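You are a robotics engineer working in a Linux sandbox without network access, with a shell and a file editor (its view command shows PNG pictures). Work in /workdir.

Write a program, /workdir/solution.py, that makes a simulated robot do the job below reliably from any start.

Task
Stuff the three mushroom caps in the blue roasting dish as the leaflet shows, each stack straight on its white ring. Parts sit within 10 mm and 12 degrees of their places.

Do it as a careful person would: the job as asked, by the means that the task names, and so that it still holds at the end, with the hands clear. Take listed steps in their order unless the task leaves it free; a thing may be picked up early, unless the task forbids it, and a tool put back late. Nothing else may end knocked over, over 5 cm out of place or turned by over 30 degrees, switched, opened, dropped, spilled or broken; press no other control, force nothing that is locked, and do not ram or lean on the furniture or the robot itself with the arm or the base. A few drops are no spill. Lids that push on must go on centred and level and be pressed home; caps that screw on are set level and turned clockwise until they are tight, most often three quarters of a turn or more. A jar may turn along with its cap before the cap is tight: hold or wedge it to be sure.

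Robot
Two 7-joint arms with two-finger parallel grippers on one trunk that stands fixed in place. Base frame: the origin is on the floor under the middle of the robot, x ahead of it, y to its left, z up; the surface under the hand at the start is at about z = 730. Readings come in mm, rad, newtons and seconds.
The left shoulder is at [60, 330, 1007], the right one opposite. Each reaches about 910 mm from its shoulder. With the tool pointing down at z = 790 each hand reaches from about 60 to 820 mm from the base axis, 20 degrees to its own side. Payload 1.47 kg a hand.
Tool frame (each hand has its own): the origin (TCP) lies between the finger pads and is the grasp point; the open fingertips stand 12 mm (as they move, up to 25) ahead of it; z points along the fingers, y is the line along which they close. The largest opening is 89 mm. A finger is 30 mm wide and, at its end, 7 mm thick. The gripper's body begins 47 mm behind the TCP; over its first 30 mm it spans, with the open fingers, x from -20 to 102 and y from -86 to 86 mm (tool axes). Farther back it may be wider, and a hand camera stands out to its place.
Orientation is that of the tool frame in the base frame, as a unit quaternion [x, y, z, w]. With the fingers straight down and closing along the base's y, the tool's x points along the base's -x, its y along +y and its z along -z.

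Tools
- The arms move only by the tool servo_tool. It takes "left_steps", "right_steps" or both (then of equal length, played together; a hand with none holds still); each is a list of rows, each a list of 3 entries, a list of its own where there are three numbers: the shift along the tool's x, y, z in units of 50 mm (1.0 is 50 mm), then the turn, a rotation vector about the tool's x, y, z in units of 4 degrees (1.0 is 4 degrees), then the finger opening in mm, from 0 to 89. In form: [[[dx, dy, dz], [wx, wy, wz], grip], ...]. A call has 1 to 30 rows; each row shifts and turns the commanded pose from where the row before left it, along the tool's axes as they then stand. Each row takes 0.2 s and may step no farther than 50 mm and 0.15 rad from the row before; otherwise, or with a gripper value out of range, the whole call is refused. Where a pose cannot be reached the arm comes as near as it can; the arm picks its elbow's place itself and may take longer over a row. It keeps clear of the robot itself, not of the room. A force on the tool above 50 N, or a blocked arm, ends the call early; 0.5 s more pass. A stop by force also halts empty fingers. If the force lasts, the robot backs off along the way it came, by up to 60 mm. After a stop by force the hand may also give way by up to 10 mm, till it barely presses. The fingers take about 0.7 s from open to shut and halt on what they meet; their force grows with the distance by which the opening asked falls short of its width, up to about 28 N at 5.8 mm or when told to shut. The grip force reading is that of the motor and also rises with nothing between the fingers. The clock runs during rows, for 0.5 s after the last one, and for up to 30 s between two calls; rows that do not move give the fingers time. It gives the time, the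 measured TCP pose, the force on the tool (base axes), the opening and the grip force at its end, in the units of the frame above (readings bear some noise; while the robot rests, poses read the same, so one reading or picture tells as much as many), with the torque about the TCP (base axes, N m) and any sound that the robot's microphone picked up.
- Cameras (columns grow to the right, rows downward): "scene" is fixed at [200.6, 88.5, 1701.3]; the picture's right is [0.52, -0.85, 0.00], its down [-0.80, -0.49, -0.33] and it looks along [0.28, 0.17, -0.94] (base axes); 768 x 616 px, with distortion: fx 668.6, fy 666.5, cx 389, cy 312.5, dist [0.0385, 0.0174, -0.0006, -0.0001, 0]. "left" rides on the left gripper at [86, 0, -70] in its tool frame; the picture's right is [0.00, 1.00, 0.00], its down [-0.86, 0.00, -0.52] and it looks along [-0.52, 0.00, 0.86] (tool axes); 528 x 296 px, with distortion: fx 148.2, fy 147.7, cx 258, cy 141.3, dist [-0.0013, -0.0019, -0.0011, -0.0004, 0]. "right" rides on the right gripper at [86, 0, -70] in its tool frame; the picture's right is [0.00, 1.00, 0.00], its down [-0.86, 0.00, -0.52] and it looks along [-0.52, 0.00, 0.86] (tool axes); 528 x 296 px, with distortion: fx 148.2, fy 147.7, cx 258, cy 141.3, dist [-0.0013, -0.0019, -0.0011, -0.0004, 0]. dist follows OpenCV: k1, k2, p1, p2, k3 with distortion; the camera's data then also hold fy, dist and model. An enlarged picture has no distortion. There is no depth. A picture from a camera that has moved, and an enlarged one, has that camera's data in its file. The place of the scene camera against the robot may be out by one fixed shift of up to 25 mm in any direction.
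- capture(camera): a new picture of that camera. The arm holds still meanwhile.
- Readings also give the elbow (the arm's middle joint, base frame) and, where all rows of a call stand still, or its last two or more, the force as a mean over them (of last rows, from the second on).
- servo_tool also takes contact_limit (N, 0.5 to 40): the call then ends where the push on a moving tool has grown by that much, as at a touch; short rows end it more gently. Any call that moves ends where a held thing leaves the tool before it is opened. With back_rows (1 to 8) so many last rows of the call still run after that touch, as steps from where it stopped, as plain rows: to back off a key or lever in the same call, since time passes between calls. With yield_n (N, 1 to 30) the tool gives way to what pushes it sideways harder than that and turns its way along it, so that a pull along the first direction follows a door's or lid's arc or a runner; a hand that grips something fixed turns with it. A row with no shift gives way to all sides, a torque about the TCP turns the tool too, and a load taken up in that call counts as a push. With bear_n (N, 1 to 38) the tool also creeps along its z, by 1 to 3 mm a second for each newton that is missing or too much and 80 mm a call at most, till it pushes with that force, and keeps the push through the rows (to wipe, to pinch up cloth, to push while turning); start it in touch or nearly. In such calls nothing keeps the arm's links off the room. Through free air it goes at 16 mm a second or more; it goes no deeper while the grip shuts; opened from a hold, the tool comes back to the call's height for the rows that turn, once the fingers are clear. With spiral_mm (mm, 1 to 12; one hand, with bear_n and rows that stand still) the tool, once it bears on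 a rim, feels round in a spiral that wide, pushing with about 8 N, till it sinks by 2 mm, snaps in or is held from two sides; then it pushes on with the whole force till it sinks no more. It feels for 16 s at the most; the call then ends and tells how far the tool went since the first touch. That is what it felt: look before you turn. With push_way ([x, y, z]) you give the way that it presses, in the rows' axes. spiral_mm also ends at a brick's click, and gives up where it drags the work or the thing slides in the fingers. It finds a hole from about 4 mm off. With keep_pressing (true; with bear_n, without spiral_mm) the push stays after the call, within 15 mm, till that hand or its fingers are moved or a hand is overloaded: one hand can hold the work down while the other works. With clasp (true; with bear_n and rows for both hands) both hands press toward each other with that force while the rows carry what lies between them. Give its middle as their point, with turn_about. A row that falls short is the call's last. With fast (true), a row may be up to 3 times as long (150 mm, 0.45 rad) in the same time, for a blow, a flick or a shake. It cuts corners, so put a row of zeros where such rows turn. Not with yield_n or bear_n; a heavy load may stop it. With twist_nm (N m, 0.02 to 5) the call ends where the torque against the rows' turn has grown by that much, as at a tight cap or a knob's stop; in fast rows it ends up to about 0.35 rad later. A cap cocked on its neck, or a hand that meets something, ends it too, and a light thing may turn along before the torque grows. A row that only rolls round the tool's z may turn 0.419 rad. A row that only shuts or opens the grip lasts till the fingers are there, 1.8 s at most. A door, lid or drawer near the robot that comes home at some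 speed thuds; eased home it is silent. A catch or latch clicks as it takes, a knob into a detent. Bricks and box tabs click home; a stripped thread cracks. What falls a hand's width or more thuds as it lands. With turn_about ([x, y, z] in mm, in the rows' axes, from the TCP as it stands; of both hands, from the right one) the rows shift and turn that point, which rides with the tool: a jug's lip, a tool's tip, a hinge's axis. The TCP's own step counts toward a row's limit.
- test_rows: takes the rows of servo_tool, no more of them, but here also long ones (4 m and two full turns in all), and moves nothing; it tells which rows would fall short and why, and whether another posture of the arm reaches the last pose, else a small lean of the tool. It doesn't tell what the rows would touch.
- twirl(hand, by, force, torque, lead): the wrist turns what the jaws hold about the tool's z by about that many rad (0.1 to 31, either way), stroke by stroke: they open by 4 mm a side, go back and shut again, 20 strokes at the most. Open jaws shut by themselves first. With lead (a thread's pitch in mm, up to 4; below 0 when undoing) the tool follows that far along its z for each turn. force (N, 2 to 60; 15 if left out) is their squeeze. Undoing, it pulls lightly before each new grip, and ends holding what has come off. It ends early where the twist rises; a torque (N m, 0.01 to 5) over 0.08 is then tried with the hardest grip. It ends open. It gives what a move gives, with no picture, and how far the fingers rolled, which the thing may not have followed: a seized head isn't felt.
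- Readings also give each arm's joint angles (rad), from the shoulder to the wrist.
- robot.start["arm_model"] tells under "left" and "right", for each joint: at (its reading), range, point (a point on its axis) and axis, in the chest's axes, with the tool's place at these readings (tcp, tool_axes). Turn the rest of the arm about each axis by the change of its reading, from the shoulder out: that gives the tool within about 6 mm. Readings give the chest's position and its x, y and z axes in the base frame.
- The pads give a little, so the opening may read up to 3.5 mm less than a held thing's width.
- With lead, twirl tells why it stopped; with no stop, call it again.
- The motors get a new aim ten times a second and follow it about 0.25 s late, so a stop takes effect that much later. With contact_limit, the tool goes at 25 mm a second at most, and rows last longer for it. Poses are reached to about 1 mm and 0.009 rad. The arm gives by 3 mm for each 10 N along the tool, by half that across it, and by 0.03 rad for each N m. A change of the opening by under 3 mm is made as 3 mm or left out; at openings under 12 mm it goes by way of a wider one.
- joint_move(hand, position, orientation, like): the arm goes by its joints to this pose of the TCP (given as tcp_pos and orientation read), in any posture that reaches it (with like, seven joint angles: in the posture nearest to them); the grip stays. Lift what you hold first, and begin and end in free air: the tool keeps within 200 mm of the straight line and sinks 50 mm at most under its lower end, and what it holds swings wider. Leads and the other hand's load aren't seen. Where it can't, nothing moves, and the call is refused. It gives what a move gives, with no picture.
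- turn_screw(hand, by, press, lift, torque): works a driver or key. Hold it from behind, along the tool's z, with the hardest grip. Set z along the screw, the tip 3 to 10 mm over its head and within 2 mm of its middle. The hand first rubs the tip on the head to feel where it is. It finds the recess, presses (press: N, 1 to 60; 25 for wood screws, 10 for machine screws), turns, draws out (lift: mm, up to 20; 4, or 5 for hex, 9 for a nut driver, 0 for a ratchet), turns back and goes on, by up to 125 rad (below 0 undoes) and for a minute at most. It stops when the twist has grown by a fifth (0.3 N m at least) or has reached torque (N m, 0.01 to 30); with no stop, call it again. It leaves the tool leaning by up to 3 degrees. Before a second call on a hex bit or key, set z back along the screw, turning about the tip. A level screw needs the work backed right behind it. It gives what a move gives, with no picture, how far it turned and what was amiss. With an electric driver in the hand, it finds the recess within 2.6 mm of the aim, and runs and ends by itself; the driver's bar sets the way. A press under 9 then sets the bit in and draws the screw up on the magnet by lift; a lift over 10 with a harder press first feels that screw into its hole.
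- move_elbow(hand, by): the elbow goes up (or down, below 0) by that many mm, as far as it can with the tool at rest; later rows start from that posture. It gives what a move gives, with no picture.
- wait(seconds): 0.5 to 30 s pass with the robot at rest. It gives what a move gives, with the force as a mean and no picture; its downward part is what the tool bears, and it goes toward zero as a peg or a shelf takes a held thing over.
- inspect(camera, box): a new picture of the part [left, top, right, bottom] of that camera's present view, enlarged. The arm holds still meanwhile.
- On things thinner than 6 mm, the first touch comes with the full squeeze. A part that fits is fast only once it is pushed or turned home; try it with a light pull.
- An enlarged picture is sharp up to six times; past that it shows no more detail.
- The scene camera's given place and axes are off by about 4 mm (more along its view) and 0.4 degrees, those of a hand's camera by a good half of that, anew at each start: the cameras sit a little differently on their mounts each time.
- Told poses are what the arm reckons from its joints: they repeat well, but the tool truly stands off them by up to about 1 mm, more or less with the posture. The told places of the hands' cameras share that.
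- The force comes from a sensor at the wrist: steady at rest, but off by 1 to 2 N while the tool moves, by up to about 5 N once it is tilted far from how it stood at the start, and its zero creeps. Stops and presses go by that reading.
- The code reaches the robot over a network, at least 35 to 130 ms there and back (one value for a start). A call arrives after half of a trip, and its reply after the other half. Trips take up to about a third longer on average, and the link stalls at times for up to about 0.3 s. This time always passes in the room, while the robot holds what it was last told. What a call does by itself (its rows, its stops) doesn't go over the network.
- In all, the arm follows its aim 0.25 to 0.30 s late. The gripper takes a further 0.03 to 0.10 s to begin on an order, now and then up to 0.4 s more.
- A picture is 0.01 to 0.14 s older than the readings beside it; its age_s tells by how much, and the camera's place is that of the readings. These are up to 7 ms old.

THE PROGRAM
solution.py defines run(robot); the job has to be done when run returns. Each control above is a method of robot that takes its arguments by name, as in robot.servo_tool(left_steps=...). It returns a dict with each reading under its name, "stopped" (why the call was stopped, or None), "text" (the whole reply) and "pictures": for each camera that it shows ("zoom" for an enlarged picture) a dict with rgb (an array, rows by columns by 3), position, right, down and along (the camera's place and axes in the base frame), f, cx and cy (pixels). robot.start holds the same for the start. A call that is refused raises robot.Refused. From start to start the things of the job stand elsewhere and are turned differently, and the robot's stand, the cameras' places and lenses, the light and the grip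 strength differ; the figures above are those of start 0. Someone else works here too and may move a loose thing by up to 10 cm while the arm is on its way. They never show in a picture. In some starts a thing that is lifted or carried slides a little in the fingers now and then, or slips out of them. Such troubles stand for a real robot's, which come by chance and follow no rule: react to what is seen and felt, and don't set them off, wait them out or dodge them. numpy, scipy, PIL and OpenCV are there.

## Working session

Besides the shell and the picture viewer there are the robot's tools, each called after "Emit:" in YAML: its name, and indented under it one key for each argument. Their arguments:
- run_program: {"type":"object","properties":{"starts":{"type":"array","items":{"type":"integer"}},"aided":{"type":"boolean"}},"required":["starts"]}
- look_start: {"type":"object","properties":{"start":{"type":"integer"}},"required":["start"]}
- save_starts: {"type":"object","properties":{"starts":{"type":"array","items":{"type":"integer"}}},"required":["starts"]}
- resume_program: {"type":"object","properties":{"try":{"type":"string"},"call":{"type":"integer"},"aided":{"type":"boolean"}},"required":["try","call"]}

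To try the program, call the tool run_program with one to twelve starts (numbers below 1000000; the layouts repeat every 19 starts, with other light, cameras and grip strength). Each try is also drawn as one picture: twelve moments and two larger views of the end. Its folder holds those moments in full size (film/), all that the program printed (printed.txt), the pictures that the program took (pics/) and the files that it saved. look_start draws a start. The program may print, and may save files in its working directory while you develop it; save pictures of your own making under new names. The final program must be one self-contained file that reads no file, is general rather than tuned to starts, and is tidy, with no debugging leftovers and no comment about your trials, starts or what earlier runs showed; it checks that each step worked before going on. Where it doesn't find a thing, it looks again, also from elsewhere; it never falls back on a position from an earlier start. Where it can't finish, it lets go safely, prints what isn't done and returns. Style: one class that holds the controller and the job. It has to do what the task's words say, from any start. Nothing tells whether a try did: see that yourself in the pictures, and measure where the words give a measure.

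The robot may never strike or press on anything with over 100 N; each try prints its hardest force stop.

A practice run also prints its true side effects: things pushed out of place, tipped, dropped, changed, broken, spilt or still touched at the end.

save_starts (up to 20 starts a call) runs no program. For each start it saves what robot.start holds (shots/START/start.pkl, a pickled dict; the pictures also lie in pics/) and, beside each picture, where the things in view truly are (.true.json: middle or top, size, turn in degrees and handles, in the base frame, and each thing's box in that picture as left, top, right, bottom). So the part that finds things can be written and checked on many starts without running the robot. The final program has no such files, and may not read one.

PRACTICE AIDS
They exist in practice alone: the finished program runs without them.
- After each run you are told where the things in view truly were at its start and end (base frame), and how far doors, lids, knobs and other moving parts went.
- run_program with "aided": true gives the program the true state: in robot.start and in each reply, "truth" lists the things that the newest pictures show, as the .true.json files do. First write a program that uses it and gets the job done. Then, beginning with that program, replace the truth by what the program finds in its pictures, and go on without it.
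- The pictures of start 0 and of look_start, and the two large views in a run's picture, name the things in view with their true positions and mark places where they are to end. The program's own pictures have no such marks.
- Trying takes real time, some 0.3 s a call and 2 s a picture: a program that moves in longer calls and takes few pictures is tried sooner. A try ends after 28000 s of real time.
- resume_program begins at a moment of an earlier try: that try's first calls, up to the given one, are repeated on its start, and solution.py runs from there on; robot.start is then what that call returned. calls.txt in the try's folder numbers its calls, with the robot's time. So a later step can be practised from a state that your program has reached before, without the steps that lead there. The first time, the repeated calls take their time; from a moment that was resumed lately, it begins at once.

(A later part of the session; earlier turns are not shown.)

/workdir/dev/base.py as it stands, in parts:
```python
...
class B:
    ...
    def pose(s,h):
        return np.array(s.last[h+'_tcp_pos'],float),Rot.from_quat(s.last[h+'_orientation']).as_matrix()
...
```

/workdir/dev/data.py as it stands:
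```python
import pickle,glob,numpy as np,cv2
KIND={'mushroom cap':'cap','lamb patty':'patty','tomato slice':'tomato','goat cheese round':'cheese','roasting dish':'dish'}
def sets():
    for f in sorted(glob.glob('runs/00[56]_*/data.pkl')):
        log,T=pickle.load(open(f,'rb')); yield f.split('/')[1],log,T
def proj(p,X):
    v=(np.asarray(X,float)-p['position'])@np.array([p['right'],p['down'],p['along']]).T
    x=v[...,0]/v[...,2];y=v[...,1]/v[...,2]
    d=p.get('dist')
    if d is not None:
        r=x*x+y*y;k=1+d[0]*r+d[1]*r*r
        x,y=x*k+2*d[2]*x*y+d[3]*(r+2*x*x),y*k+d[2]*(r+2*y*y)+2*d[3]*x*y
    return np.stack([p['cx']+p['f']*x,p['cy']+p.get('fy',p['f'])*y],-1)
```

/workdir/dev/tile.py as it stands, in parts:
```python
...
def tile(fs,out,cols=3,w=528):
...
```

View /workdir/pics/a.png

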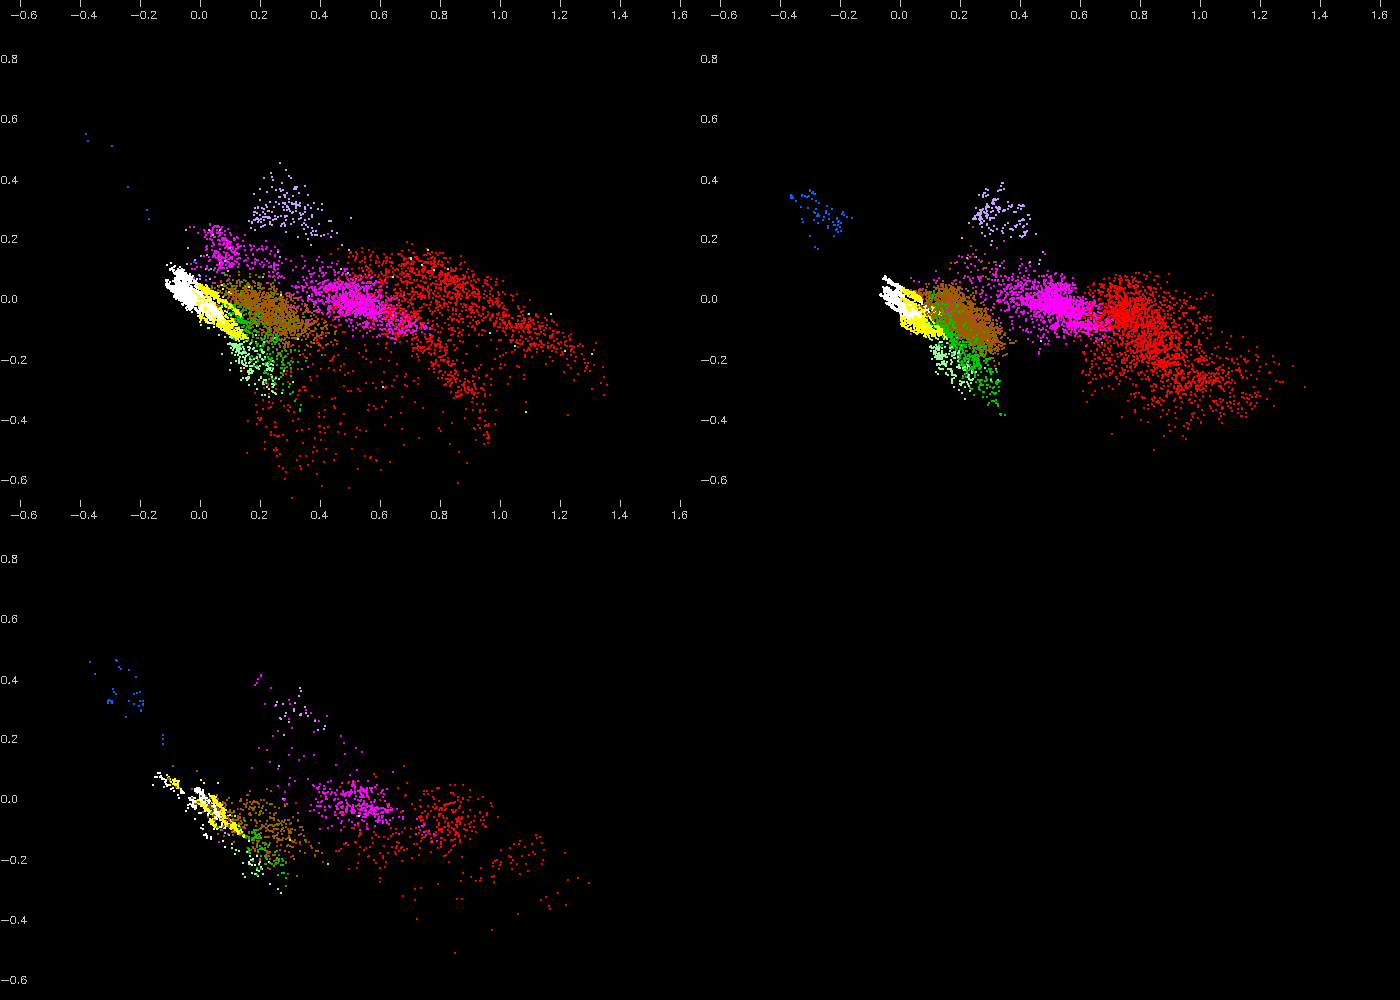

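```bash
cd /workdir; cat > dev/vis.py <<'E'
from types import SimpleNamespace as Record
import cv2
import numpy as np

TABLE = 730.0
UP = np.array([0.0, 0.0, 1.0])
SHAPES = {
    "cap": Record(radius=48.0, height=31.0, rounding=10.0, circles=[(38.3, 12.0)]),
    "patty": Record(radius=28.0, height=19.0, rounding=5.0, circles=[]),
    "tomato": Record(radius=26.0, height=12.0, rounding=1.0, circles=[]),
    "cheese": Record(radius=19.9, height=16.0, rounding=2.0, circles=[]),
    "ring": Record(radius=38.0, height=4.0, rounding=0.0, circles=[(38.0, 2.0), (29.0, -2.0)]),
}
def unit(v):
    return v / np.maximum(np.linalg.norm(v, axis=-1, keepdims=True), 1e-9)
def soft(x, width):
    return 0.5 + 0.5 * np.tanh(x / width)
def tip_reach(opening):
    return np.sqrt(54.0 ** 2 - (opening / 2 - 9) ** 2) - 28.7

class V:
    @staticmethod
    def project(view, points):
        local = (np.asarray(points) - view.position) @ view.axes.T
        depth = np.maximum(local[..., 2], 1.0)
        x, y = local[..., 0] / depth, local[..., 1] / depth
        r2 = np.minimum(x * x + y * y, 5.0)
        gain = 1 + view.dist[0] * r2 + view.dist[1] * r2 * r2
        return np.stack([view.cx + view.fx * x * gain, view.cy + view.fy * y * gain], -1)

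    def sample(self, view, image, points):
        pixels = self.project(view, points).astype(np.float32)
        return cv2.remap(image, pixels, None, cv2.INTER_LINEAR)

    def make_view(self, picture, pose=None, opening=0.0):
        view = Record(position=np.array(picture["position"], float), rgb=picture["rgb"],
                      axes=np.array([picture[k] for k in ("right", "down", "along")], float),
                      fx=picture["f"], fy=picture.get("fy", picture["f"]), cx=picture["cx"],
                      cy=picture["cy"], dist=picture.get("dist", (0, 0)))
        red, green, blue = np.log(picture["rgb"].astype(np.float32) + 10).transpose(2, 0, 1)
        view.tone = np.dstack([(red + green + blue) / 3, red + blue - 2 * green, red - blue])
        view.clear = np.ones(red.shape, np.float32)
        if pose is not None:
            gap, tip = opening / 2, tip_reach(opening)
            hulls = [[(x, y, z) for x in (-20, 32) for y in (-62, 62) for z in (-46, -56)]]
            for side in (-1, 1):
                pad = [(gap - 1, tip + 1), (gap + 9, tip + 1), (gap - 1, tip - 50), (gap + 19, tip - 32)]
                link = [(gap - 3, tip - 50), (gap + 22, tip - 34), (85, -50), (20, -50)]
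                hulls += [[(x, side * y, z) for x in (-17, 17) for y, z in part] for part in (pad, link)]
            for hull in hulls:
                pixels = self.project(view, pose[0] + np.array(hull) @ pose[1].T)
                cv2.fillConvexPoly(view.clear, cv2.convexHull(pixels.astype(np.int32)), 0)
        return view

    @staticmethod
    def likeness(kind, tone):
        light, rose, warm = tone[..., 0], tone[..., 1], tone[..., 2]
        if kind in ("patty", "tomato"):
            return soft(rose - 0.27, 0.1) * soft(warm - 0.2, 0.1)
        if kind == "dish":
            return soft(-0.3 - warm, 0.1) * soft(0.35 - rose, 0.1)
        limit = 0.28 if kind == "cap" else 0.17
        return soft(limit - warm, 0.08) * soft(warm + 0.28, 0.08) * soft(0.13 - rose, 0.06) * soft(light - 4.45, 0.25)

    def top_view(self, view, centre, reach, height, step):
        ticks = [c + np.arange(-r, r + 1e-6, step) for c, r in zip(centre, reach)]
        x, y = np.meshgrid(*ticks, indexing="ij")
        grid = np.dstack([x, y, np.full_like(x, height)])
        clear = self.sample(view, view.clear, grid) > 0.99
        return grid, self.sample(view, view.tone, grid), clear.astype(np.float32)

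    def spot(self, view, centre, reach, height=TABLE + 22):
        step = 2.0
        grid, tone, clear = self.top_view(view, centre, np.add(reach, 50), height, step)
        radii = step * np.hypot(*np.mgrid[-30:31, -30:31])
        def mean(image, inner, outer):
            kernel = ((radii >= inner) & (radii <= outer)).astype(np.float32)
            kernel /= kernel.sum()
            seen = cv2.filter2D(clear, -1, kernel, borderType=cv2.BORDER_CONSTANT)
            total = cv2.filter2D(image * clear, -1, kernel, borderType=cv2.BORDER_CONSTANT)
            return np.where(seen > 0.6, total / np.maximum(seen, 0.6), np.nan)
        red, white, pale = (self.likeness(k, tone) for k in ("patty", "cheese", "cap"))
        light = tone[..., 0]
        lip = mean(light, 24, 33) - mean(light, 40, 46)
        redness = mean((tone[..., 1] + tone[..., 2]) / 2, 0, 22)
        scores = {
            "red": np.minimum(mean(red, 0, 20) + 0.25, mean(red, 18, 26) + 0.1).clip(0, 1) - mean(red, 33, 41),
            "cheese": np.minimum(mean(white, 0, 10), mean(white, 10, 18)) - mean(white, 25, 33),
            "cap": np.minimum(mean(pale, 0, 18), mean(pale, 18, 35)) * np.tanh(2 * lip) - mean(pale, 41, 46) / 2,
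        }
        found = []
        for kind, score in scores.items():
            score = np.nan_to_num(score).astype(np.float32)
            peaks = (score == cv2.dilate(score, np.ones((19, 19)))) & (score > 0.3)
            for i, j in np.argwhere(peaks):
                name = kind if kind != "red" else "tomato" if redness[i, j] > 0.66 else "patty"
                found.append(Record(kind=name, centre=grid[i, j], score=float(score[i, j]), redness=redness[i,j]))
        return found
E
cat > dev/t1.py <<'E'
import sys;sys.path.insert(0,'dev')
from data import *; from vis import *; from tile import tile
import collections,time
v=V(); st=collections.defaultdict(list); ims=[]
for name,log,T in sets():
    D=np.array([t for k,t in T.items() if 'dish' in k[0]][0]['centre'])
    P=[(KIND[k[0]],np.array(t['centre'])) for k,t in T.items() if k[0] in KIND and 'dish' not in k[0]]
    for e in log:
        tag=e['tag'] if isinstance(e['tag'],str) else e['tag'][0]
        if tag not in('survey','scene','look'): continue
        view=v.make_view(e['pic'],e['pose'],e['grip'][e['hand']] if e['hand'] else 0)
        if tag=='look':
            t=T[e['tag'][1]]; c=np.array(t['centre']); F=v.spot(view,c[:2],(30,30)); PP=[(KIND[t['name']],c)]
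            F=[f for f in F if np.linalg.norm(f.centre[:2]-c[:2])<30]
        else: F=v.spot(view,D[:2]+[-80,0],(320,420)); PP=P
        if name.endswith('26') and len(ims)<12 and np.random.rand()<.4:
            im=e['pic']['rgb'][...,::-1].copy(); im[view.clear==0,1]+=60; ims.append(im)
        used=set()
        for k,c in PP:
            q=proj(e['pic'],c); H,W=view.clear.shape
            vis=15<q[0]<W-15 and 15<q[1]<H-15 and view.clear[int(q[1])-10:int(q[1])+10,int(q[0])-10:int(q[0])+10].min()>0
            m=[(np.linalg.norm(f.centre[:2]-c[:2]),i) for i,f in enumerate(F) if (f.kind==k or {f.kind,k}=={'patty','tomato'})]
            if m and min(m)[0]<35:
                d,i=min(m); used.add(i); st[tag,k].append((F[i].score,d,F[i].kind==k,F[i].redness))
            elif vis: st[tag,k].append((0,np.nan,1,np.nan))
        for i,f in enumerate(F):
            if i not in used: st[tag,'FP'+f.kind].append((f.score,*(f.centre[:2]-D[:2])))
np.set_printoptions(precision=2,suppress=True,linewidth=200)
for k in sorted(st):
    a=np.array(st[k],float)
    if 'FP' in k[1]: print(k,len(a),a[np.argsort(-a[:,0])][:7].round(2).tolist())
    else: print(k,len(a),'miss',(a[:,0]==0).sum(),'score',np.percentile(a[:,0],[0,5,20,50]),'err',np.nanpercentile(a[:,1],[50,90,100]),'wrong',(a[:,2]==0).sum(),np.nanpercentile(a[:,3],[0,5,95,100]))
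tile(ims,'pics/a.png',4,400)
E
time python3 dev/t1.py
```

```text
('look', 'FPcap') 18 [[0.46, -271.0, -286.0], [0.41, -252.0, -162.0], [0.41, -280.0, -141.0], [0.4, -245.0, -302.0], [0.4, -256.0, -139.0], [0.4, -264.0, -143.0], [0.4, -291.0, -127.0]]
('look', 'FPcheese') 107 [[0.61, -165.0, -25.0], [0.56, -193.0, -147.0], [0.55, -150.0, -33.0], [0.54, -145.0, 110.0], [0.53, -170.0, -3.0], [0.53, -172.0, 10.0], [0.52, -173.0, -104.0]]
('look', 'cap') 66 miss 0 score [0.55 0.58 0.68 0.72] err [ 5.66  8.37 10.77] wrong 0 [-0.01  0.    0.11  0.12]
('look', 'cheese') 99 miss 0 score [0.61 0.71 0.82 0.91] err [2.83 5.73 8.94] wrong 0 [-0.07 -0.05  0.07  0.09]
('look', 'patty') 94 miss 0 score [0.4  0.47 0.53 0.85] err [ 5.66 11.66 16.12] wrong 0 [0.17 0.19 0.6  0.66]
('look', 'tomato') 99 miss 0 score [0.83 0.9  0.98 0.99] err [ 4.47  8.94 13.42] wrong 13 [0.62 0.65 1.01 1.14]
('scene', 'FPcap') 17 [[0.41, -302.0, -388.0], [0.41, -294.0, -382.0], [0.41, -276.0, -416.0], [0.41, -294.0, -364.0], [0.39, -276.0, -406.0], [0.39, 268.0, 32.0], [0.39, -280.0, -368.0]]
('scene', 'FPcheese') 237 [[0.73, -170.0, -462.0], [0.67, 248.0, 450.0], [0.66, 134.0, -184.0], [0.64, 108.0, -206.0], [0.63, 110.0, -180.0], [0.61, 146.0, -204.0], [0.59, 238.0, 450.0]]
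('scene', 'FPpatty') 58 [[0.53, 216.0, -458.0], [0.46, 210.0, -456.0], [0.43, -38.0, 332.0], [0.42, 46.0, 322.0], [0.4, 246.0, -448.0], [0.4, 218.0, -104.0], [0.39, -42.0, 398.0]]
('scene', 'cap') 33 miss 0 score [0.61 0.62 0.7  0.74] err [ 8.54 18.16 23.43] wrong 0 [-0.09 -0.08  0.12  0.12]
('scene', 'cheese') 33 miss 1 score [0.   0.4  0.83 0.95] err [ 8.11 17.03 34.13] wrong 0 [-0.12 -0.06  0.08  0.08]
('scene', 'patty') 33 miss 0 score [0.54 0.7  0.83 0.93] err [ 8.49 20.49 27.02] wrong 0 [0.3  0.41 0.58 0.66]
('scene', 'tomato') 33 miss 0 score [0.98 0.98 0.99 1.  ] err [ 8.54 17.37 21.26] wrong 2 [0.58 0.65 1.   1.12]
('survey', 'FPcap') 147 [[0.63, 276.0, -52.0], [0.6, 276.0, -46.0], [0.6, 268.0, -120.0], [0.56, 266.0, -128.0], [0.56, 264.0, -78.0], [0.54, 268.0, -114.0], [0.53, 270.0, -106.0]]
('survey', 'FPcheese') 1636 [[0.91, -164.0, -462.0], [0.87, -164.0, -462.0], [0.86, -176.0, -462.0], [0.86, -176.0, -462.0], [0.76, -170.0, -454.0], [0.75, -170.0, -450.0], [0.73, -164.0, -454.0]]
('survey', 'FPpatty') 697 [[0.76, 136.0, 428.0], [0.74, 120.0, 404.0], [0.73, 48.0, 458.0], [0.73, -36.0, 342.0], [0.73, 68.0, 446.0], [0.73, 66.0, 392.0], [0.72, 50.0, 426.0]]
('survey', 'FPtomato') 4 [[0.96, -230.0, 238.0], [0.73, 50.0, 458.0], [0.65, 246.0, -440.0], [0.51, -176.0, 222.0]]
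('survey', 'cap') 264 miss 0 score [0.39 0.64 0.73 0.78] err [ 5.66  8.6  14.04] wrong 0 [0.   0.02 0.12 0.14]
('survey', 'cheese') 198 miss 0 score [0.37 0.63 0.77 0.9 ] err [ 3.61 10.01 25.18] wrong 0 [-0.04 -0.02  0.07  0.11]
('survey', 'patty') 248 miss 0 score [0.34 0.58 0.74 0.84] err [ 6.36 15.36 32.2 ] wrong 0 [0.36 0.4  0.59 0.65]
('survey', 'tomato') 198 miss 1 score [0.   0.98 0.99 1.  ] err [ 6.   16.07 33.96] wrong 0 [0.69 0.71 1.09 1.17]
real	0m29.395s
user	0m29.048s
sys	0m0.567s
```

View /workdir/pics/a.png

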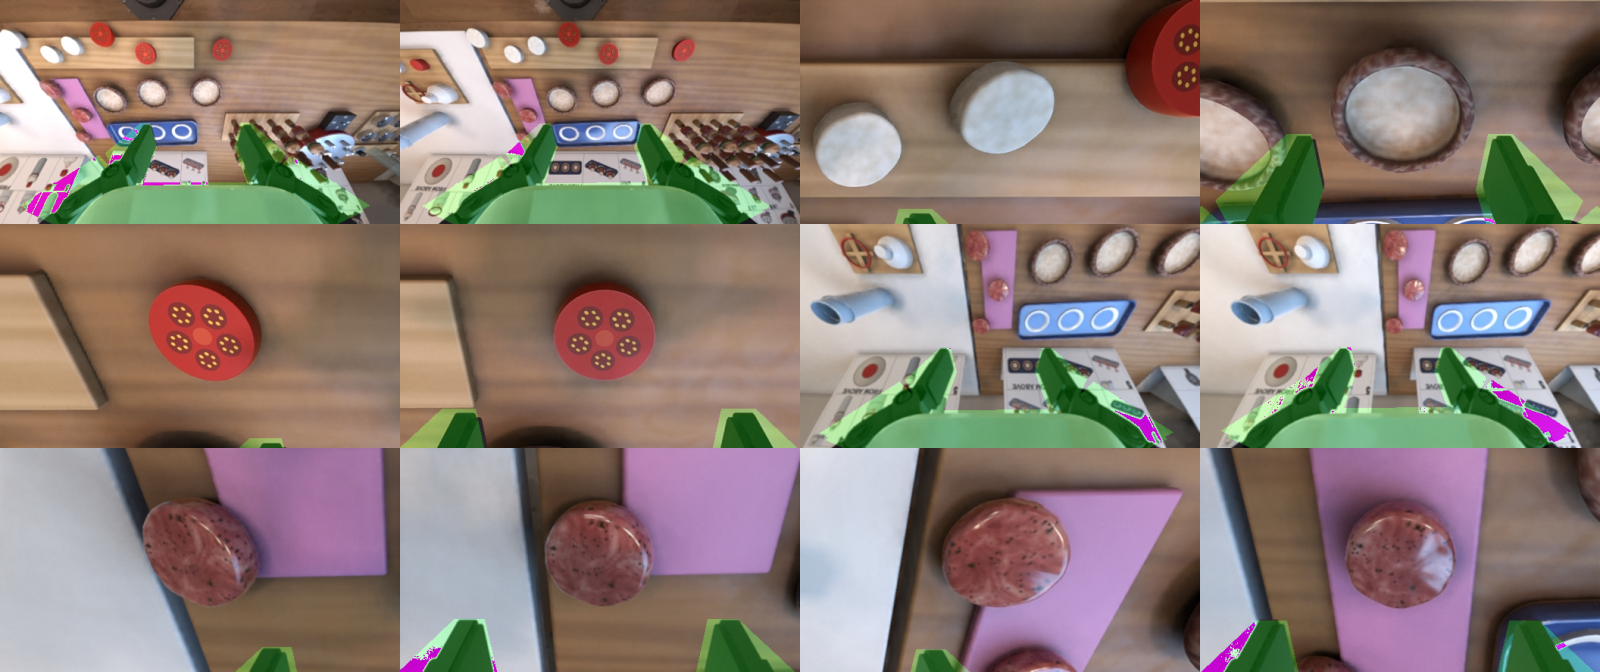

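```bash
cd /workdir; cat >> dev/vis.py <<'E'

    @staticmethod
    def outline(kind, view, centres, normals, count=40):
        """Points on the edges of a round part as the view sees them, and the way outward."""
        shape = SHAPES[kind]
        centre, normal = centres[:, None], normals[:, None]
        angle = np.arange(count)[:, None] * 2 * np.pi / count
        def around(axis):
            first = unit(np.cross(axis, view.axes[1] + 0.3 * view.axes[2]))
            return np.cos(angle) * first + np.sin(angle) * np.cross(axis, first)
        points, outward = [], []
        if shape.rounding:
            sight = centre - view.position
            distance = np.linalg.norm(sight, axis=-1, keepdims=True)
            sight = sight / distance
            lean = shape.radius / distance
            out = around(sight) * np.sqrt(1 - lean ** 2) - sight * lean
            rise = (out * normal).sum(-1, keepdims=True)
            points.append(centre + (shape.radius - shape.rounding) * unit(out - rise * normal)
                          + (shape.height / 2 - shape.rounding) * np.sign(rise) * normal
                          + shape.rounding * out)
            outward.append(out)
        for radius, height in shape.circles:
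            out = around(normal)
            points.append(centre + radius * out + height * normal)
            outward.append(out)
        return np.concatenate(points, 1), np.concatenate(outward, 1)

    def edge_image(self, kind, view, centre, blur):
        depth = (centre - view.position) @ view.axes[2]
        layers = np.dstack([view.tone, self.likeness(kind, view.tone)]).astype(np.float32)
        return cv2.GaussianBlur(layers, (0, 0), max(0.7 * blur * view.fx / depth, 0.7))

    def edge_scores(self, kind, view, image, centres, normals, gap):
        points, outward = self.outline(kind, view, centres, normals)
        inner, outer = points - gap * outward, points + gap * outward
        step = self.sample(view, image, inner) - self.sample(view, image, outer)
        strength = np.linalg.norm(step[..., :3] * WEIGHTS[kind], axis=-1)
        score = strength / (strength + 0.25) + LIKE[kind] * step[..., 3]
        clear = np.minimum(self.sample(view, view.clear, inner), self.sample(view, view.clear, outer))
        return score, clear

    def fit(self, kind, views, centre, normal=UP, spread=(6, 6, 6, 0.25, 0.25), prior=None):
        rng = np.random.default_rng(0)
        def unpack(states):
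            return states[:, :3], unit(np.c_[states[:, 3:], np.ones(len(states))])
        start = np.r_[centre, normal[:2] / normal[2]]
        states = start + rng.normal(size=(1500, 5)) * spread
        for gap, rounds in ((3.0, 3), (1.5, 3), (0.7, 4)):
            images = [self.edge_image(kind, view, start[:3], gap) for view in views]
            for _ in range(rounds):
                centres, normals = unpack(states)
                total = weight = 0
                for view, image in zip(views, images):
                    score, clear = self.edge_scores(kind, view, image, centres, normals, gap)
                    total = total + (score * clear + 0.3 * (1 - clear)).mean(1)
                quality = total / len(views)
                merit = quality - (prior(centres, normals) if prior else 0)
                order = np.argsort(-merit)
                elite, best, result = states[order[:30]], states[order[:1]], quality[order[0]]
                cov = np.cov(elite.T) * 0.6 + np.diag((np.minimum(spread, [gap / 6] * 3 + [gap / 100] * 2)) ** 2)
                states = np.r_[elite[:8], elite[rng.integers(0, 15, 300)] + rng.multivariate_normal(np.zeros(5), cov, 300)]
        centres, normals = unpack(best)
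        return Record(kind=kind, centre=centres[0], normal=normals[0], quality=float(result))
WEIGHTS={'patty':(.7,1,.7),'tomato':(.3,1,.5),'cheese':(.7,.5,1.5),'cap':(1,1,1),'ring':(1,0,1)}
LIKE={'patty':.3,'tomato':.5,'cheese':.3,'cap':.3,'ring':0}
E
cat > dev/t2.py <<'E'
import sys;sys.path.insert(0,'dev')
from data import *; from vis import *; from tile import tile
import collections,time
v=V(); st=collections.defaultdict(list); ims=[]
kinds=sys.argv[1].split(',')
for a in sys.argv[2:]: exec(a)
rng=np.random.default_rng(1)
for name,log,T in sets():
    G=collections.defaultdict(list)
    for e in log:
        if e['tag'][0]=='look': G[e['tag'][1]].append(e)
    for k,es in G.items():
        kind=KIND[k[0]]; t=T[k]
        if kind not in kinds: continue
        views=[v.make_view(e['pic'],e['pose'],e['grip'][e['hand']]) for e in es]
        c=np.array(t['centre']); g=c+np.r_[rng.normal(size=2)*4,0]; g[2]=745
        t0=time.time(); f=v.fit(kind,views,g); dt=time.time()-t0
        tilt=np.degrees(np.arccos(f.normal[2]))
        st[kind].append((*(f.centre-c),tilt-t['tilt'],f.quality,t['tilt']))
        if np.linalg.norm(f.centre-c)>5.5 or abs(tilt-t['tilt'])>5:
            print(name,kind,es[0]['hand'],(f.centre-c).round(1),round(tilt),t['tilt'],round(f.quality,2))
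            for w in views[:3]+views[:3-len(views)]:
                im=w.rgb[...,::-1].copy(); P,_=v.outline(kind,w,f.centre[None],f.normal[None])
                for q in v.project(w,P[0]): cv2.circle(im,(int(q[0]+.5),int(q[1]+.5)),1,(0,255,0),-1)
                ims.append(im[:,116:412])
np.set_printoptions(precision=2,suppress=True,linewidth=200)
for k in st:
    a=np.array(st[k]); print(k,len(a),'mean',a.mean(0),'sd',a.std(0),'q',np.percentile(a[:,4],[0,10,50]),'flat tilt',np.percentile(a[a[:,5]==0,3],[50,90,100]),'tilted',a[a[:,5]>0,3].round(0),dt)
if ims: tile(ims[:30],'pics/a.png',6,260)
E
time python3 dev/t2.py cap,patty,tomato,cheese
```

```text
005_start10 cheese right [ 0.8  1.9 -3.4] 5 0 0.64
005_start26 cap left [ 0.2  1.6 -5.3] 0 0 0.51
006_start23 cheese left [-2.7  1.6  6.6] 16 0 0.58
006_start23 cap left [-4.4  0.1  3.6] 1 0 0.5
006_start23 tomato left [-2.8  0.7  4.8] 3 0 0.95
006_start23 cap left [-4.6  0.6  4.6] 0 0 0.51
006_start23 tomato left [-2.8  1.   4.6] 3 0 0.92
006_start23 cap left [-4.7 -0.3  4.2] 0 0 0.5
006_start23 tomato left [-3.   0.2  5.5] 3 0 0.93
006_start23 cheese right [ 3.1  0.2 -0.7] 23 0 0.55
006_start5 tomato left [-3.5 -1.2  2.3] 5 0 0.89
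006_start6 patty right [ 0.2 -2.6 -4.9] 1 0 0.51
006_start9 cheese right [-1.9  0.7 -1.4] 10 0 0.67
cap 33 mean [-1.48 -0.23 -0.49  0.7   0.51  0.  ] sd [2.33 1.72 2.79 0.35 0.02 0.  ] q [0.48 0.49 0.51] flat tilt [0.8  1.04 1.62] tilted [] 0.2846050262451172
tomato 33 mean [-0.61  0.12  0.38  2.6   0.94  2.91] sd [2.27 1.63 3.05 1.8  0.03 7.  ] q [0.84 0.9  0.94] flat tilt [3.24 4.31 5.05] tilted [-2. -2. -1. -0. -1.] 0.2846050262451172
patty 33 mean [-0.34 -0.09 -1.14  0.98  0.59  4.21] sd [1.37 1.54 1.58 1.23 0.04 6.98] q [0.51 0.54 0.59] flat tilt [1.08 3.07 3.94] tilted [-0.  0. -1. -1. -1.  1. -0.  1.  1.] 0.2846050262451172
cheese 33 mean [-0.37  0.35 -0.35  2.91  0.74  3.09] sd [1.56 1.39 2.21 4.77 0.07 8.5 ] q [0.55 0.65 0.75] flat tilt [ 1.89  6.07 22.72] tilted [-2. -3. -0. -1.] 0.2846050262451172
real	0m29.457s
user	0m28.809s
sys	0m0.996s
```

View /workdir/pics/a.png

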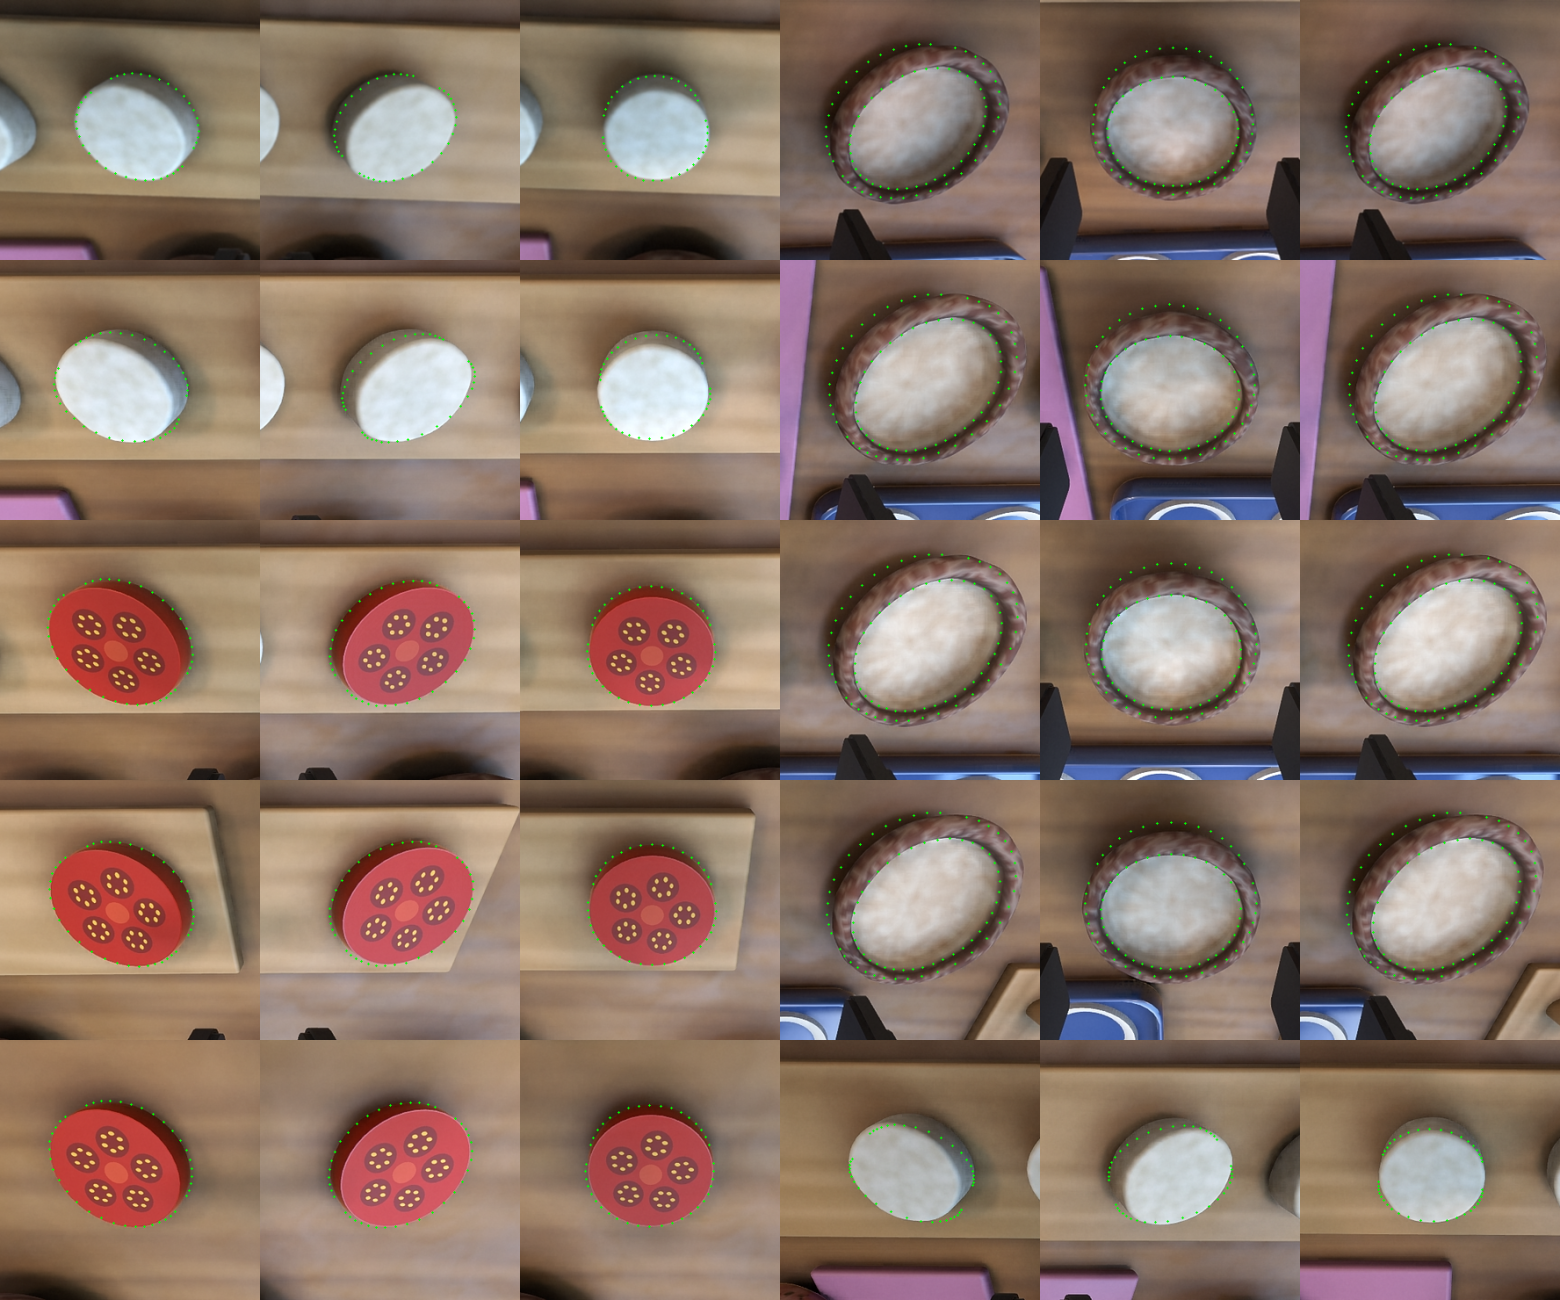

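```bash
cd /workdir; cat > dev/t3.py <<'E'
import sys;sys.path.insert(0,'dev')
from data import *; from vis import *; from tile import tile
v=V(); ims=[]
for name,log,T in list(sets())[1:3]:
    e=[e for e in log if e['tag'][0]=='ring'][1]
    w=v.make_view(e['pic']); p,R=e['pose']; g=75; t=tip_reach(g)
    im=cv2.resize((255*(w.rgb[...,::-1]/255.)**.5).astype(np.uint8),None,fx=3,fy=3,interpolation=cv2.INTER_CUBIC)
    for s in(-1,1):
        for x in(-15,15):
            for y in(g/2,g/2+7):
                for z in (t,t-10,t-20):
                    q=(v.project(w,p+R@[x,s*y,z])+.5)*3-.5; cv2.circle(im,(int(q[0]),int(q[1])),3,(0,255,0),-1)
    ims.append(im[400:])
tile(ims,'pics/a.png',1,1584)
E
python3 dev/t3.py
```

```text
(no output)
```

View /workdir/pics/a.png

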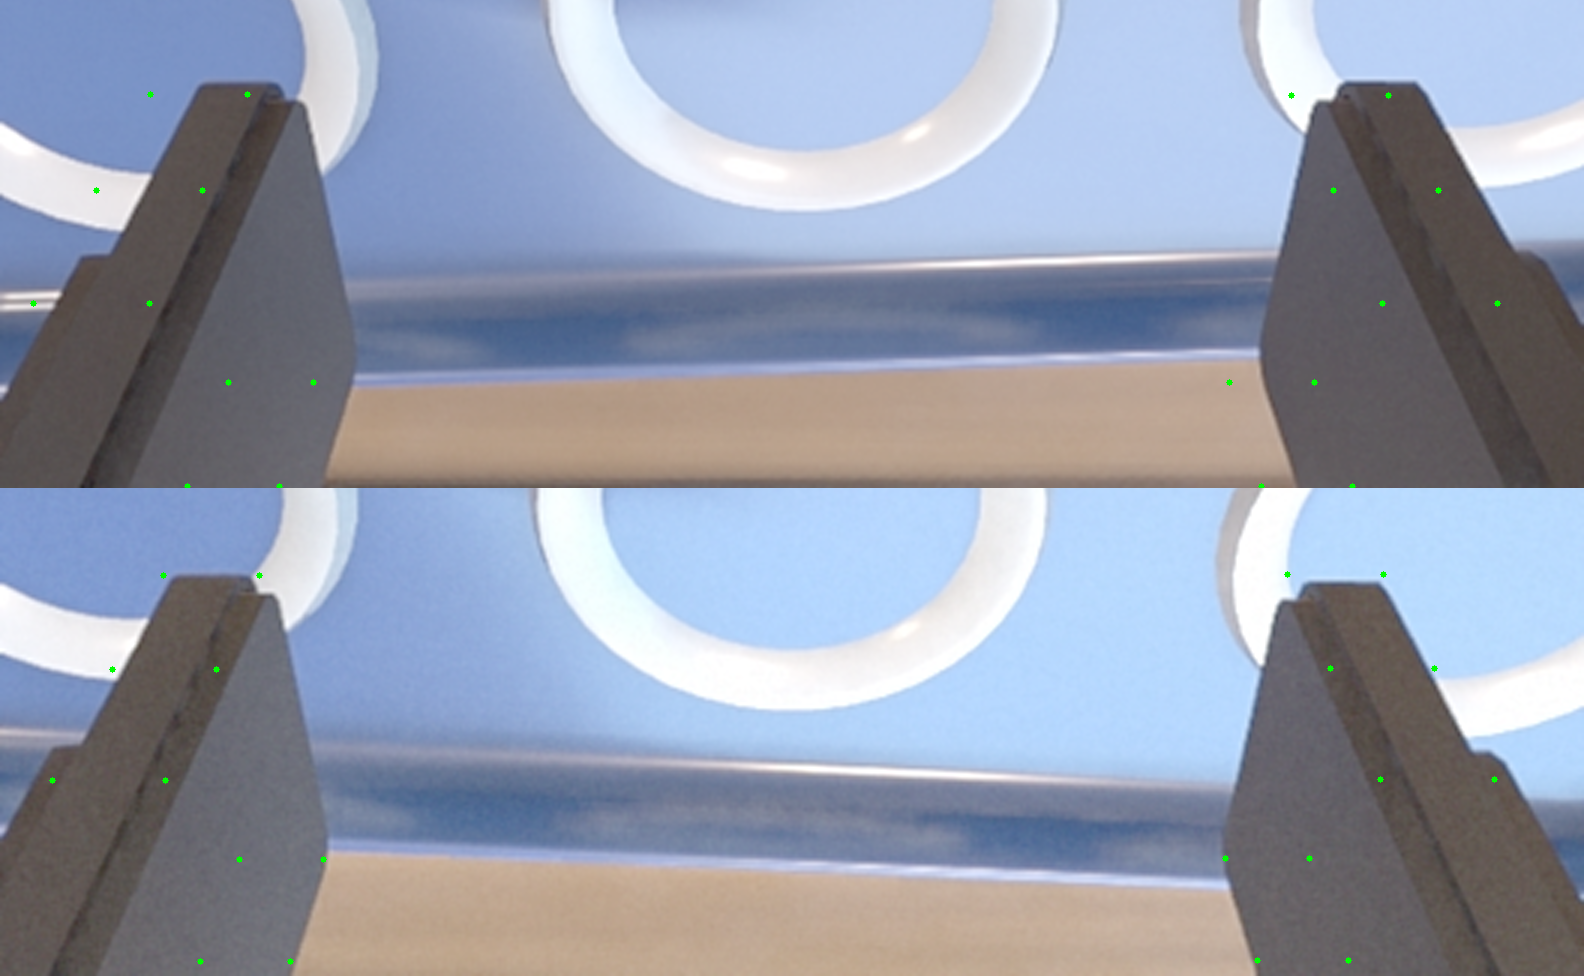

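```bash
cd /workdir; python3 - <<'E'
s=open('dev/vis.py').read()
s=s.replace('''WEIGHTS={''','''
    def mount_error(self, view, pose, opening):
        """How far the hand camera sits off its told place (tool axes), from the fingers' edges."""
        gap, tip = opening / 2, tip_reach(opening)
        edges = [((15, gap + 2.5, tip), (15, gap + 6, tip), (0.5, 0, 0.5)),
                 ((10, gap, tip - 0.8), (-11, gap, tip - 0.8), (0, -1, 0)),
                 ((15, gap + 7, tip - 3), (15, gap + 7, tip - 15), (0, 1, 0)),
                 ((-15, gap, tip - 5), (-15, gap, tip - 20), (0, -1, 0))]
        points = np.concatenate([np.linspace(a, b, 8) for a, b, _ in edges])
        outward = np.repeat([out for _, _, out in edges], 8, axis=0)
        points, outward = (np.r_[a, a * [1, -1, 1]] @ pose[1].T for a in (points, outward))
        cube = np.stack(np.meshgrid(*[np.linspace(-1, 1, 13)] * 3), -1).reshape(-1, 3)
        error = np.zeros(3)
        for span, width in ((9.0, 1.5), (3.0, 0.6), (1.0, 0.4)):
            light = cv2.GaussianBlur(view.rgb.mean(2).astype(np.float32), (0, 0), max(0.7, width * view.fx / 160))
            trials = error + span * cube
            seen = pose[0] + points - (trials @ pose[1].T)[:, None]
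            inner, outer = (self.sample(view, light, seen + k * width * outward) for k in (-1, 1))
            contrast = ((outer - inner) / (self.sample(view, light, seen + 3 * outward) + 30)).clip(-1,1).mean(1)
            error = trials[contrast.argmax()]
        return error, contrast.max()
WEIGHTS={''')
s=s.replace('circles=[(38.3, 12.0)]','circles=[(38.3, 12.0)]').replace('rounding=10.0','rounding=0.0')
open('dev/vis.py','w').write(s)
E
cat > dev/t4.py <<'E'
import sys;sys.path.insert(0,'dev')
from data import *; from vis import *
import collections
np.set_printoptions(precision=1,suppress=True,linewidth=200)
v=V(); out={}; A=[]
for name,log,T in sets():
    G=collections.defaultdict(list); err=collections.defaultdict(list)
    for e in log:
        if e['tag'][0]=='look': G[e['tag'][1]].append(e)
    for k,es in G.items():
        kind=KIND[k[0]]
        if kind not in('patty','tomato'): continue
        views=[v.make_view(e['pic'],e['pose'],e['grip'][e['hand']]) for e in es]
        c=np.array(T[k]['centre']); f=v.fit(kind,views,c); err[es[0]['hand']].append((c-f.centre)*[-1,1,-1])
    for h in('left','right'):
        m=[v.mount_error(v.make_view(e['pic']),e['pose'],88.8) for e in log if e['tag']=='survey' and e['hand']==h]
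        z=[v.mount_error(v.make_view(e['pic']),e['pose'],75)[0] for e in log if e['tag'][0]=='ring' and e['hand']==h]
        a=np.array([x[0] for x in m]); out[name,h]=np.median(z,0) if z else np.median(a,0)
        print(name,h,'truth',np.mean(err[h],0),'native',np.median(a,0),a.std(0),'%.2f'%min(x[1] for x in m),'zoom',np.median(z,0) if z else '')
        A.append(np.median(a,0)-np.mean(err[h],0))
print(np.mean(A,0),np.std(A,0))
pickle.dump(out,open('dev/mount.pkl','wb'))
E
python3 dev/t4.py
```

```text
005_start10 left truth [-0.6 -0.6 -1.5] native [-1.1 -1.   0.1] [0.2 0.4 0.2] 0.21 zoom [-0.7 -1.   0.8]
005_start10 right truth [ 1.  -1.4 -3.3] native [-0.3 -0.7 -1.5] [0.3 0.5 0.3] 0.17 zoom 
005_start26 left truth [ 0.1 -1.7 -3.9] native [-0.8 -1.1 -2.6] [0.2 0.2 0.2] 0.19 zoom [-0.2 -1.8 -1.8]
005_start26 right truth [-2.9  0.1 -1.4] native [-4.2  0.7  0.5] [0.1 0.4 0.2] 0.18 zoom 
006_start1 left truth [ 2.4 -0.  -3. ] native [ 0.9  0.7 -1.2] [0.4 0.2 0.3] 0.15 zoom [ 1.   0.  -1.7]
006_start1 right truth [0.5 0.4 0.8] native [0.  0.6 2.4] [0.1 0.2 0.2] 0.21 zoom 
006_start19 left truth [ 0.   2.7 -1.7] native [-1.2  3.4  0.7] [0.4 0.2 0.3] 0.19 zoom [-1.2  1.5  0.7]
006_start19 right truth [-1.2  3.3  0.1] native [-1.6  2.8  1.5] [0.2 0.4 0.5] 0.18 zoom 
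006_start21 left truth [-3.4 -2.4  2.5] native [-4.5 -2.1  3.9] [0.2 0.2 0.7] 0.20 zoom [-4.3 -2.3  4.7]
006_start21 right truth [-1.3 -2.6  0.2] native [-2.2 -1.9  2.3] [0.  0.1 0.3] 0.21 zoom 
006_start23 left truth [-2.8 -0.6  4.9] native [-4.7 -0.3  6.4] [0.3 0.2 0.3] 0.19 zoom [-4.5 -0.7  7.2]
006_start23 right truth [ 1.   0.5 -2. ] native [-1.   0.3 -0.7] [0.2 0.4 0.4] 0.25 zoom 
006_start27 left truth [-2.6  2.8  3.4] native [-3.6  3.4  4.7] [0.2 0.2 0.4] 0.18 zoom [-3.5  3.3  5.3]
006_start27 right truth [ 0.6 -0.1 -1.7] native [-0.7  0.   0. ] [0.2 0.  0.2] 0.22 zoom 
006_start3 left truth [-1.  -1.1  0.2] native [-1.7 -0.5  1.8] [0.2 0.1 0.1] 0.19 zoom [-1.5 -1.8  2.5]
006_start3 right truth [ 0.1 -0.1 -0.1] native [-0.3 -0.2  1.3] [0.1 0.1 0.2] 0.17 zoom 
006_start5 left truth [-3.8  0.9  2.5] native [-4.2  1.2  4.2] [0.3 0.1 0.3] 0.14 zoom [-4.2  1.   4.7]
006_start5 right truth [0.5 0.7 0.6] native [-0.3  0.6  2.2] [0.2 0.2 0.1] 0.22 zoom 
006_start6 left truth [ 2.6 -1.6  3.8] native [ 1.7 -1.3  5.5] [0.  0.3 0.2] 0.16 zoom [ 1.7 -1.8  6.5]
006_start6 right truth [-0.2  1.3 -3.3] native [-1.1  0.5 -0.4] [0.2 0.1 0.2] 0.23 zoom 
006_start9 left truth [ 2.4  0.2 -2.9] native [ 1.2  1.2 -0.9] [0.4 0.7 0.2] 0.19 zoom [ 1.3  0.2 -0.2]
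006_start9 right truth [-1.8 -1.  -1.9] native [-2.2  0.8 -0.8] [0.1 0.2 0.2] 0.23 zoom 
[-1.   0.3  1.7] [0.5 0.6 0.4]
```

```bash
cd /workdir; python3 - <<'E'
s=open('dev/vis.py').read()
s=s.replace('''edges."""
        gap, tip = opening / 2,''','''edges."""
        gap, tip = opening / 2 + 0.75,''')
open('dev/vis.py','w').write(s)
E
python3 dev/t4.py | tail -1
cat > dev/t5.py <<'E'
import sys;sys.path.insert(0,'dev')
from data import *; from vis import *; import vis
import collections
np.set_printoptions(precision=2,suppress=True,linewidth=200)
v=V(); M=pickle.load(open('dev/mount.pkl','rb')); kind=sys.argv[1]
def mk(name,e):
    w=v.make_view(e['pic'],e['pose'],e['grip'][e['hand']]); w.position=w.position+e['pose'][1]@M[name,e['hand']]; return w
S=SHAPES[kind]
if kind=='cheese': S.circles=[(19,7.6)]
items=[]
for name,log,T in sets():
    G=collections.defaultdict(list)
    for e in log:
        if e['tag'][0]=='look' and KIND[e['tag'][1][0]]==kind: G[e['tag'][1]].append(e)
        if kind=='ring' and e['tag'][0]=='ring':
            t=[t for k,t in T.items() if 'dish' in k[0]][0]; a=np.radians(t['yaw']+90)
            c=np.array(t['centre'])+e['tag'][1]*np.array([-np.sin(a),np.cos(a),0]); c[2]=737
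            T[e['tag']]=dict(centre=c,tilt=0); G[e['tag']].append(e)
    for k,es in G.items():
        if T[k]['tilt']==0:
            views=[mk(name,e) for e in es]; c=np.array(T[k]['centre'],float)
            if kind=='cap': c[2]=745.5
            if kind=='patty': c[2]+=.5
            items.append((c,views))
items=items[::2] if kind!='ring' else items
for it in items:
    for w in it[1]: w.img=v.edge_image(kind,w,it[0],0.7); w.tone=None
cube=np.stack(np.meshgrid(*[np.linspace(-1,1,5)]*2,[-.5,0,.5]),-1).reshape(-1,3)*(1 if kind!='ring' else np.array([2,2,1]))
def q():
    tot=[];off=[]
    for c,views in items:
        s=0
        for w in views:
            sc,cl=v.edge_scores(kind,w,w.img,c+cube,np.tile(UP,(len(cube),1)),0.7); s=s+(sc*cl+.3*(1-cl)).mean(1)/len(views)
        tot.append(s.max()); off.append(cube[s.argmax()])
    return np.mean(tot),np.mean(off,0)
def get(): return np.r_[[S.radius,S.height,S.rounding] if S.rounding else [],np.ravel(S.circles)]
def put(x):
    if S.rounding: S.radius,S.height,S.rounding=x[:3]; x=x[3:]
    S.circles=[tuple(a) for a in np.reshape(x,(-1,2))]
x=get(); best=q()[0]; print(kind,x,best)
for st in(1,1,.5,.5,.25):
    for i in range(len(x)):
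        for d in(st,-st):
            y=x.copy(); y[i]+=d
            if S.rounding and y[2]<=0: continue
            put(y); r=q()[0]
            if r>best: best,x=r,y; break
    put(x)
print(kind,x,q())
E
(for k in tomato cheese ring; do python3 dev/t5.py $k; done) & (for k in patty cap; do python3 dev/t5.py $k; done); wait
```

```text
[0.2 0.3 0.3] [0.4 0.6 0.4]
tomato [26. 12.  1.] 0.8737329550100411
tomato [25.  13.5  1. ] (np.float64(1.0129184186422906), array([-0.64,  0.  , -0.32]))
patty [28. 19.  5.] 0.5700477066884623
patty [28.   18.75  5.  ] (np.float64(0.570200953120831), array([-0.54,  0.12, -0.29]))
cap [38.3 12. ] 0.5444111065665359
cap [38.8  9.5] (np.float64(0.6683244907470719), array([-0.5 , -0.09, -0.18]))
cheese [19.9 16.   2.  19.   7.6] 0.6777103854913522
cheese [19.9  16.25  2.   20.    6.85] (np.float64(0.7191410193736721), array([-0.33,  0.57, -0.13]))
ring [38.  2. 29. -2.] 0.5983561669081705
ring [38.    1.75 28.75 -2.25] (np.float64(0.6007701780144425), array([-0.64, -0.18, -0.02]))
```

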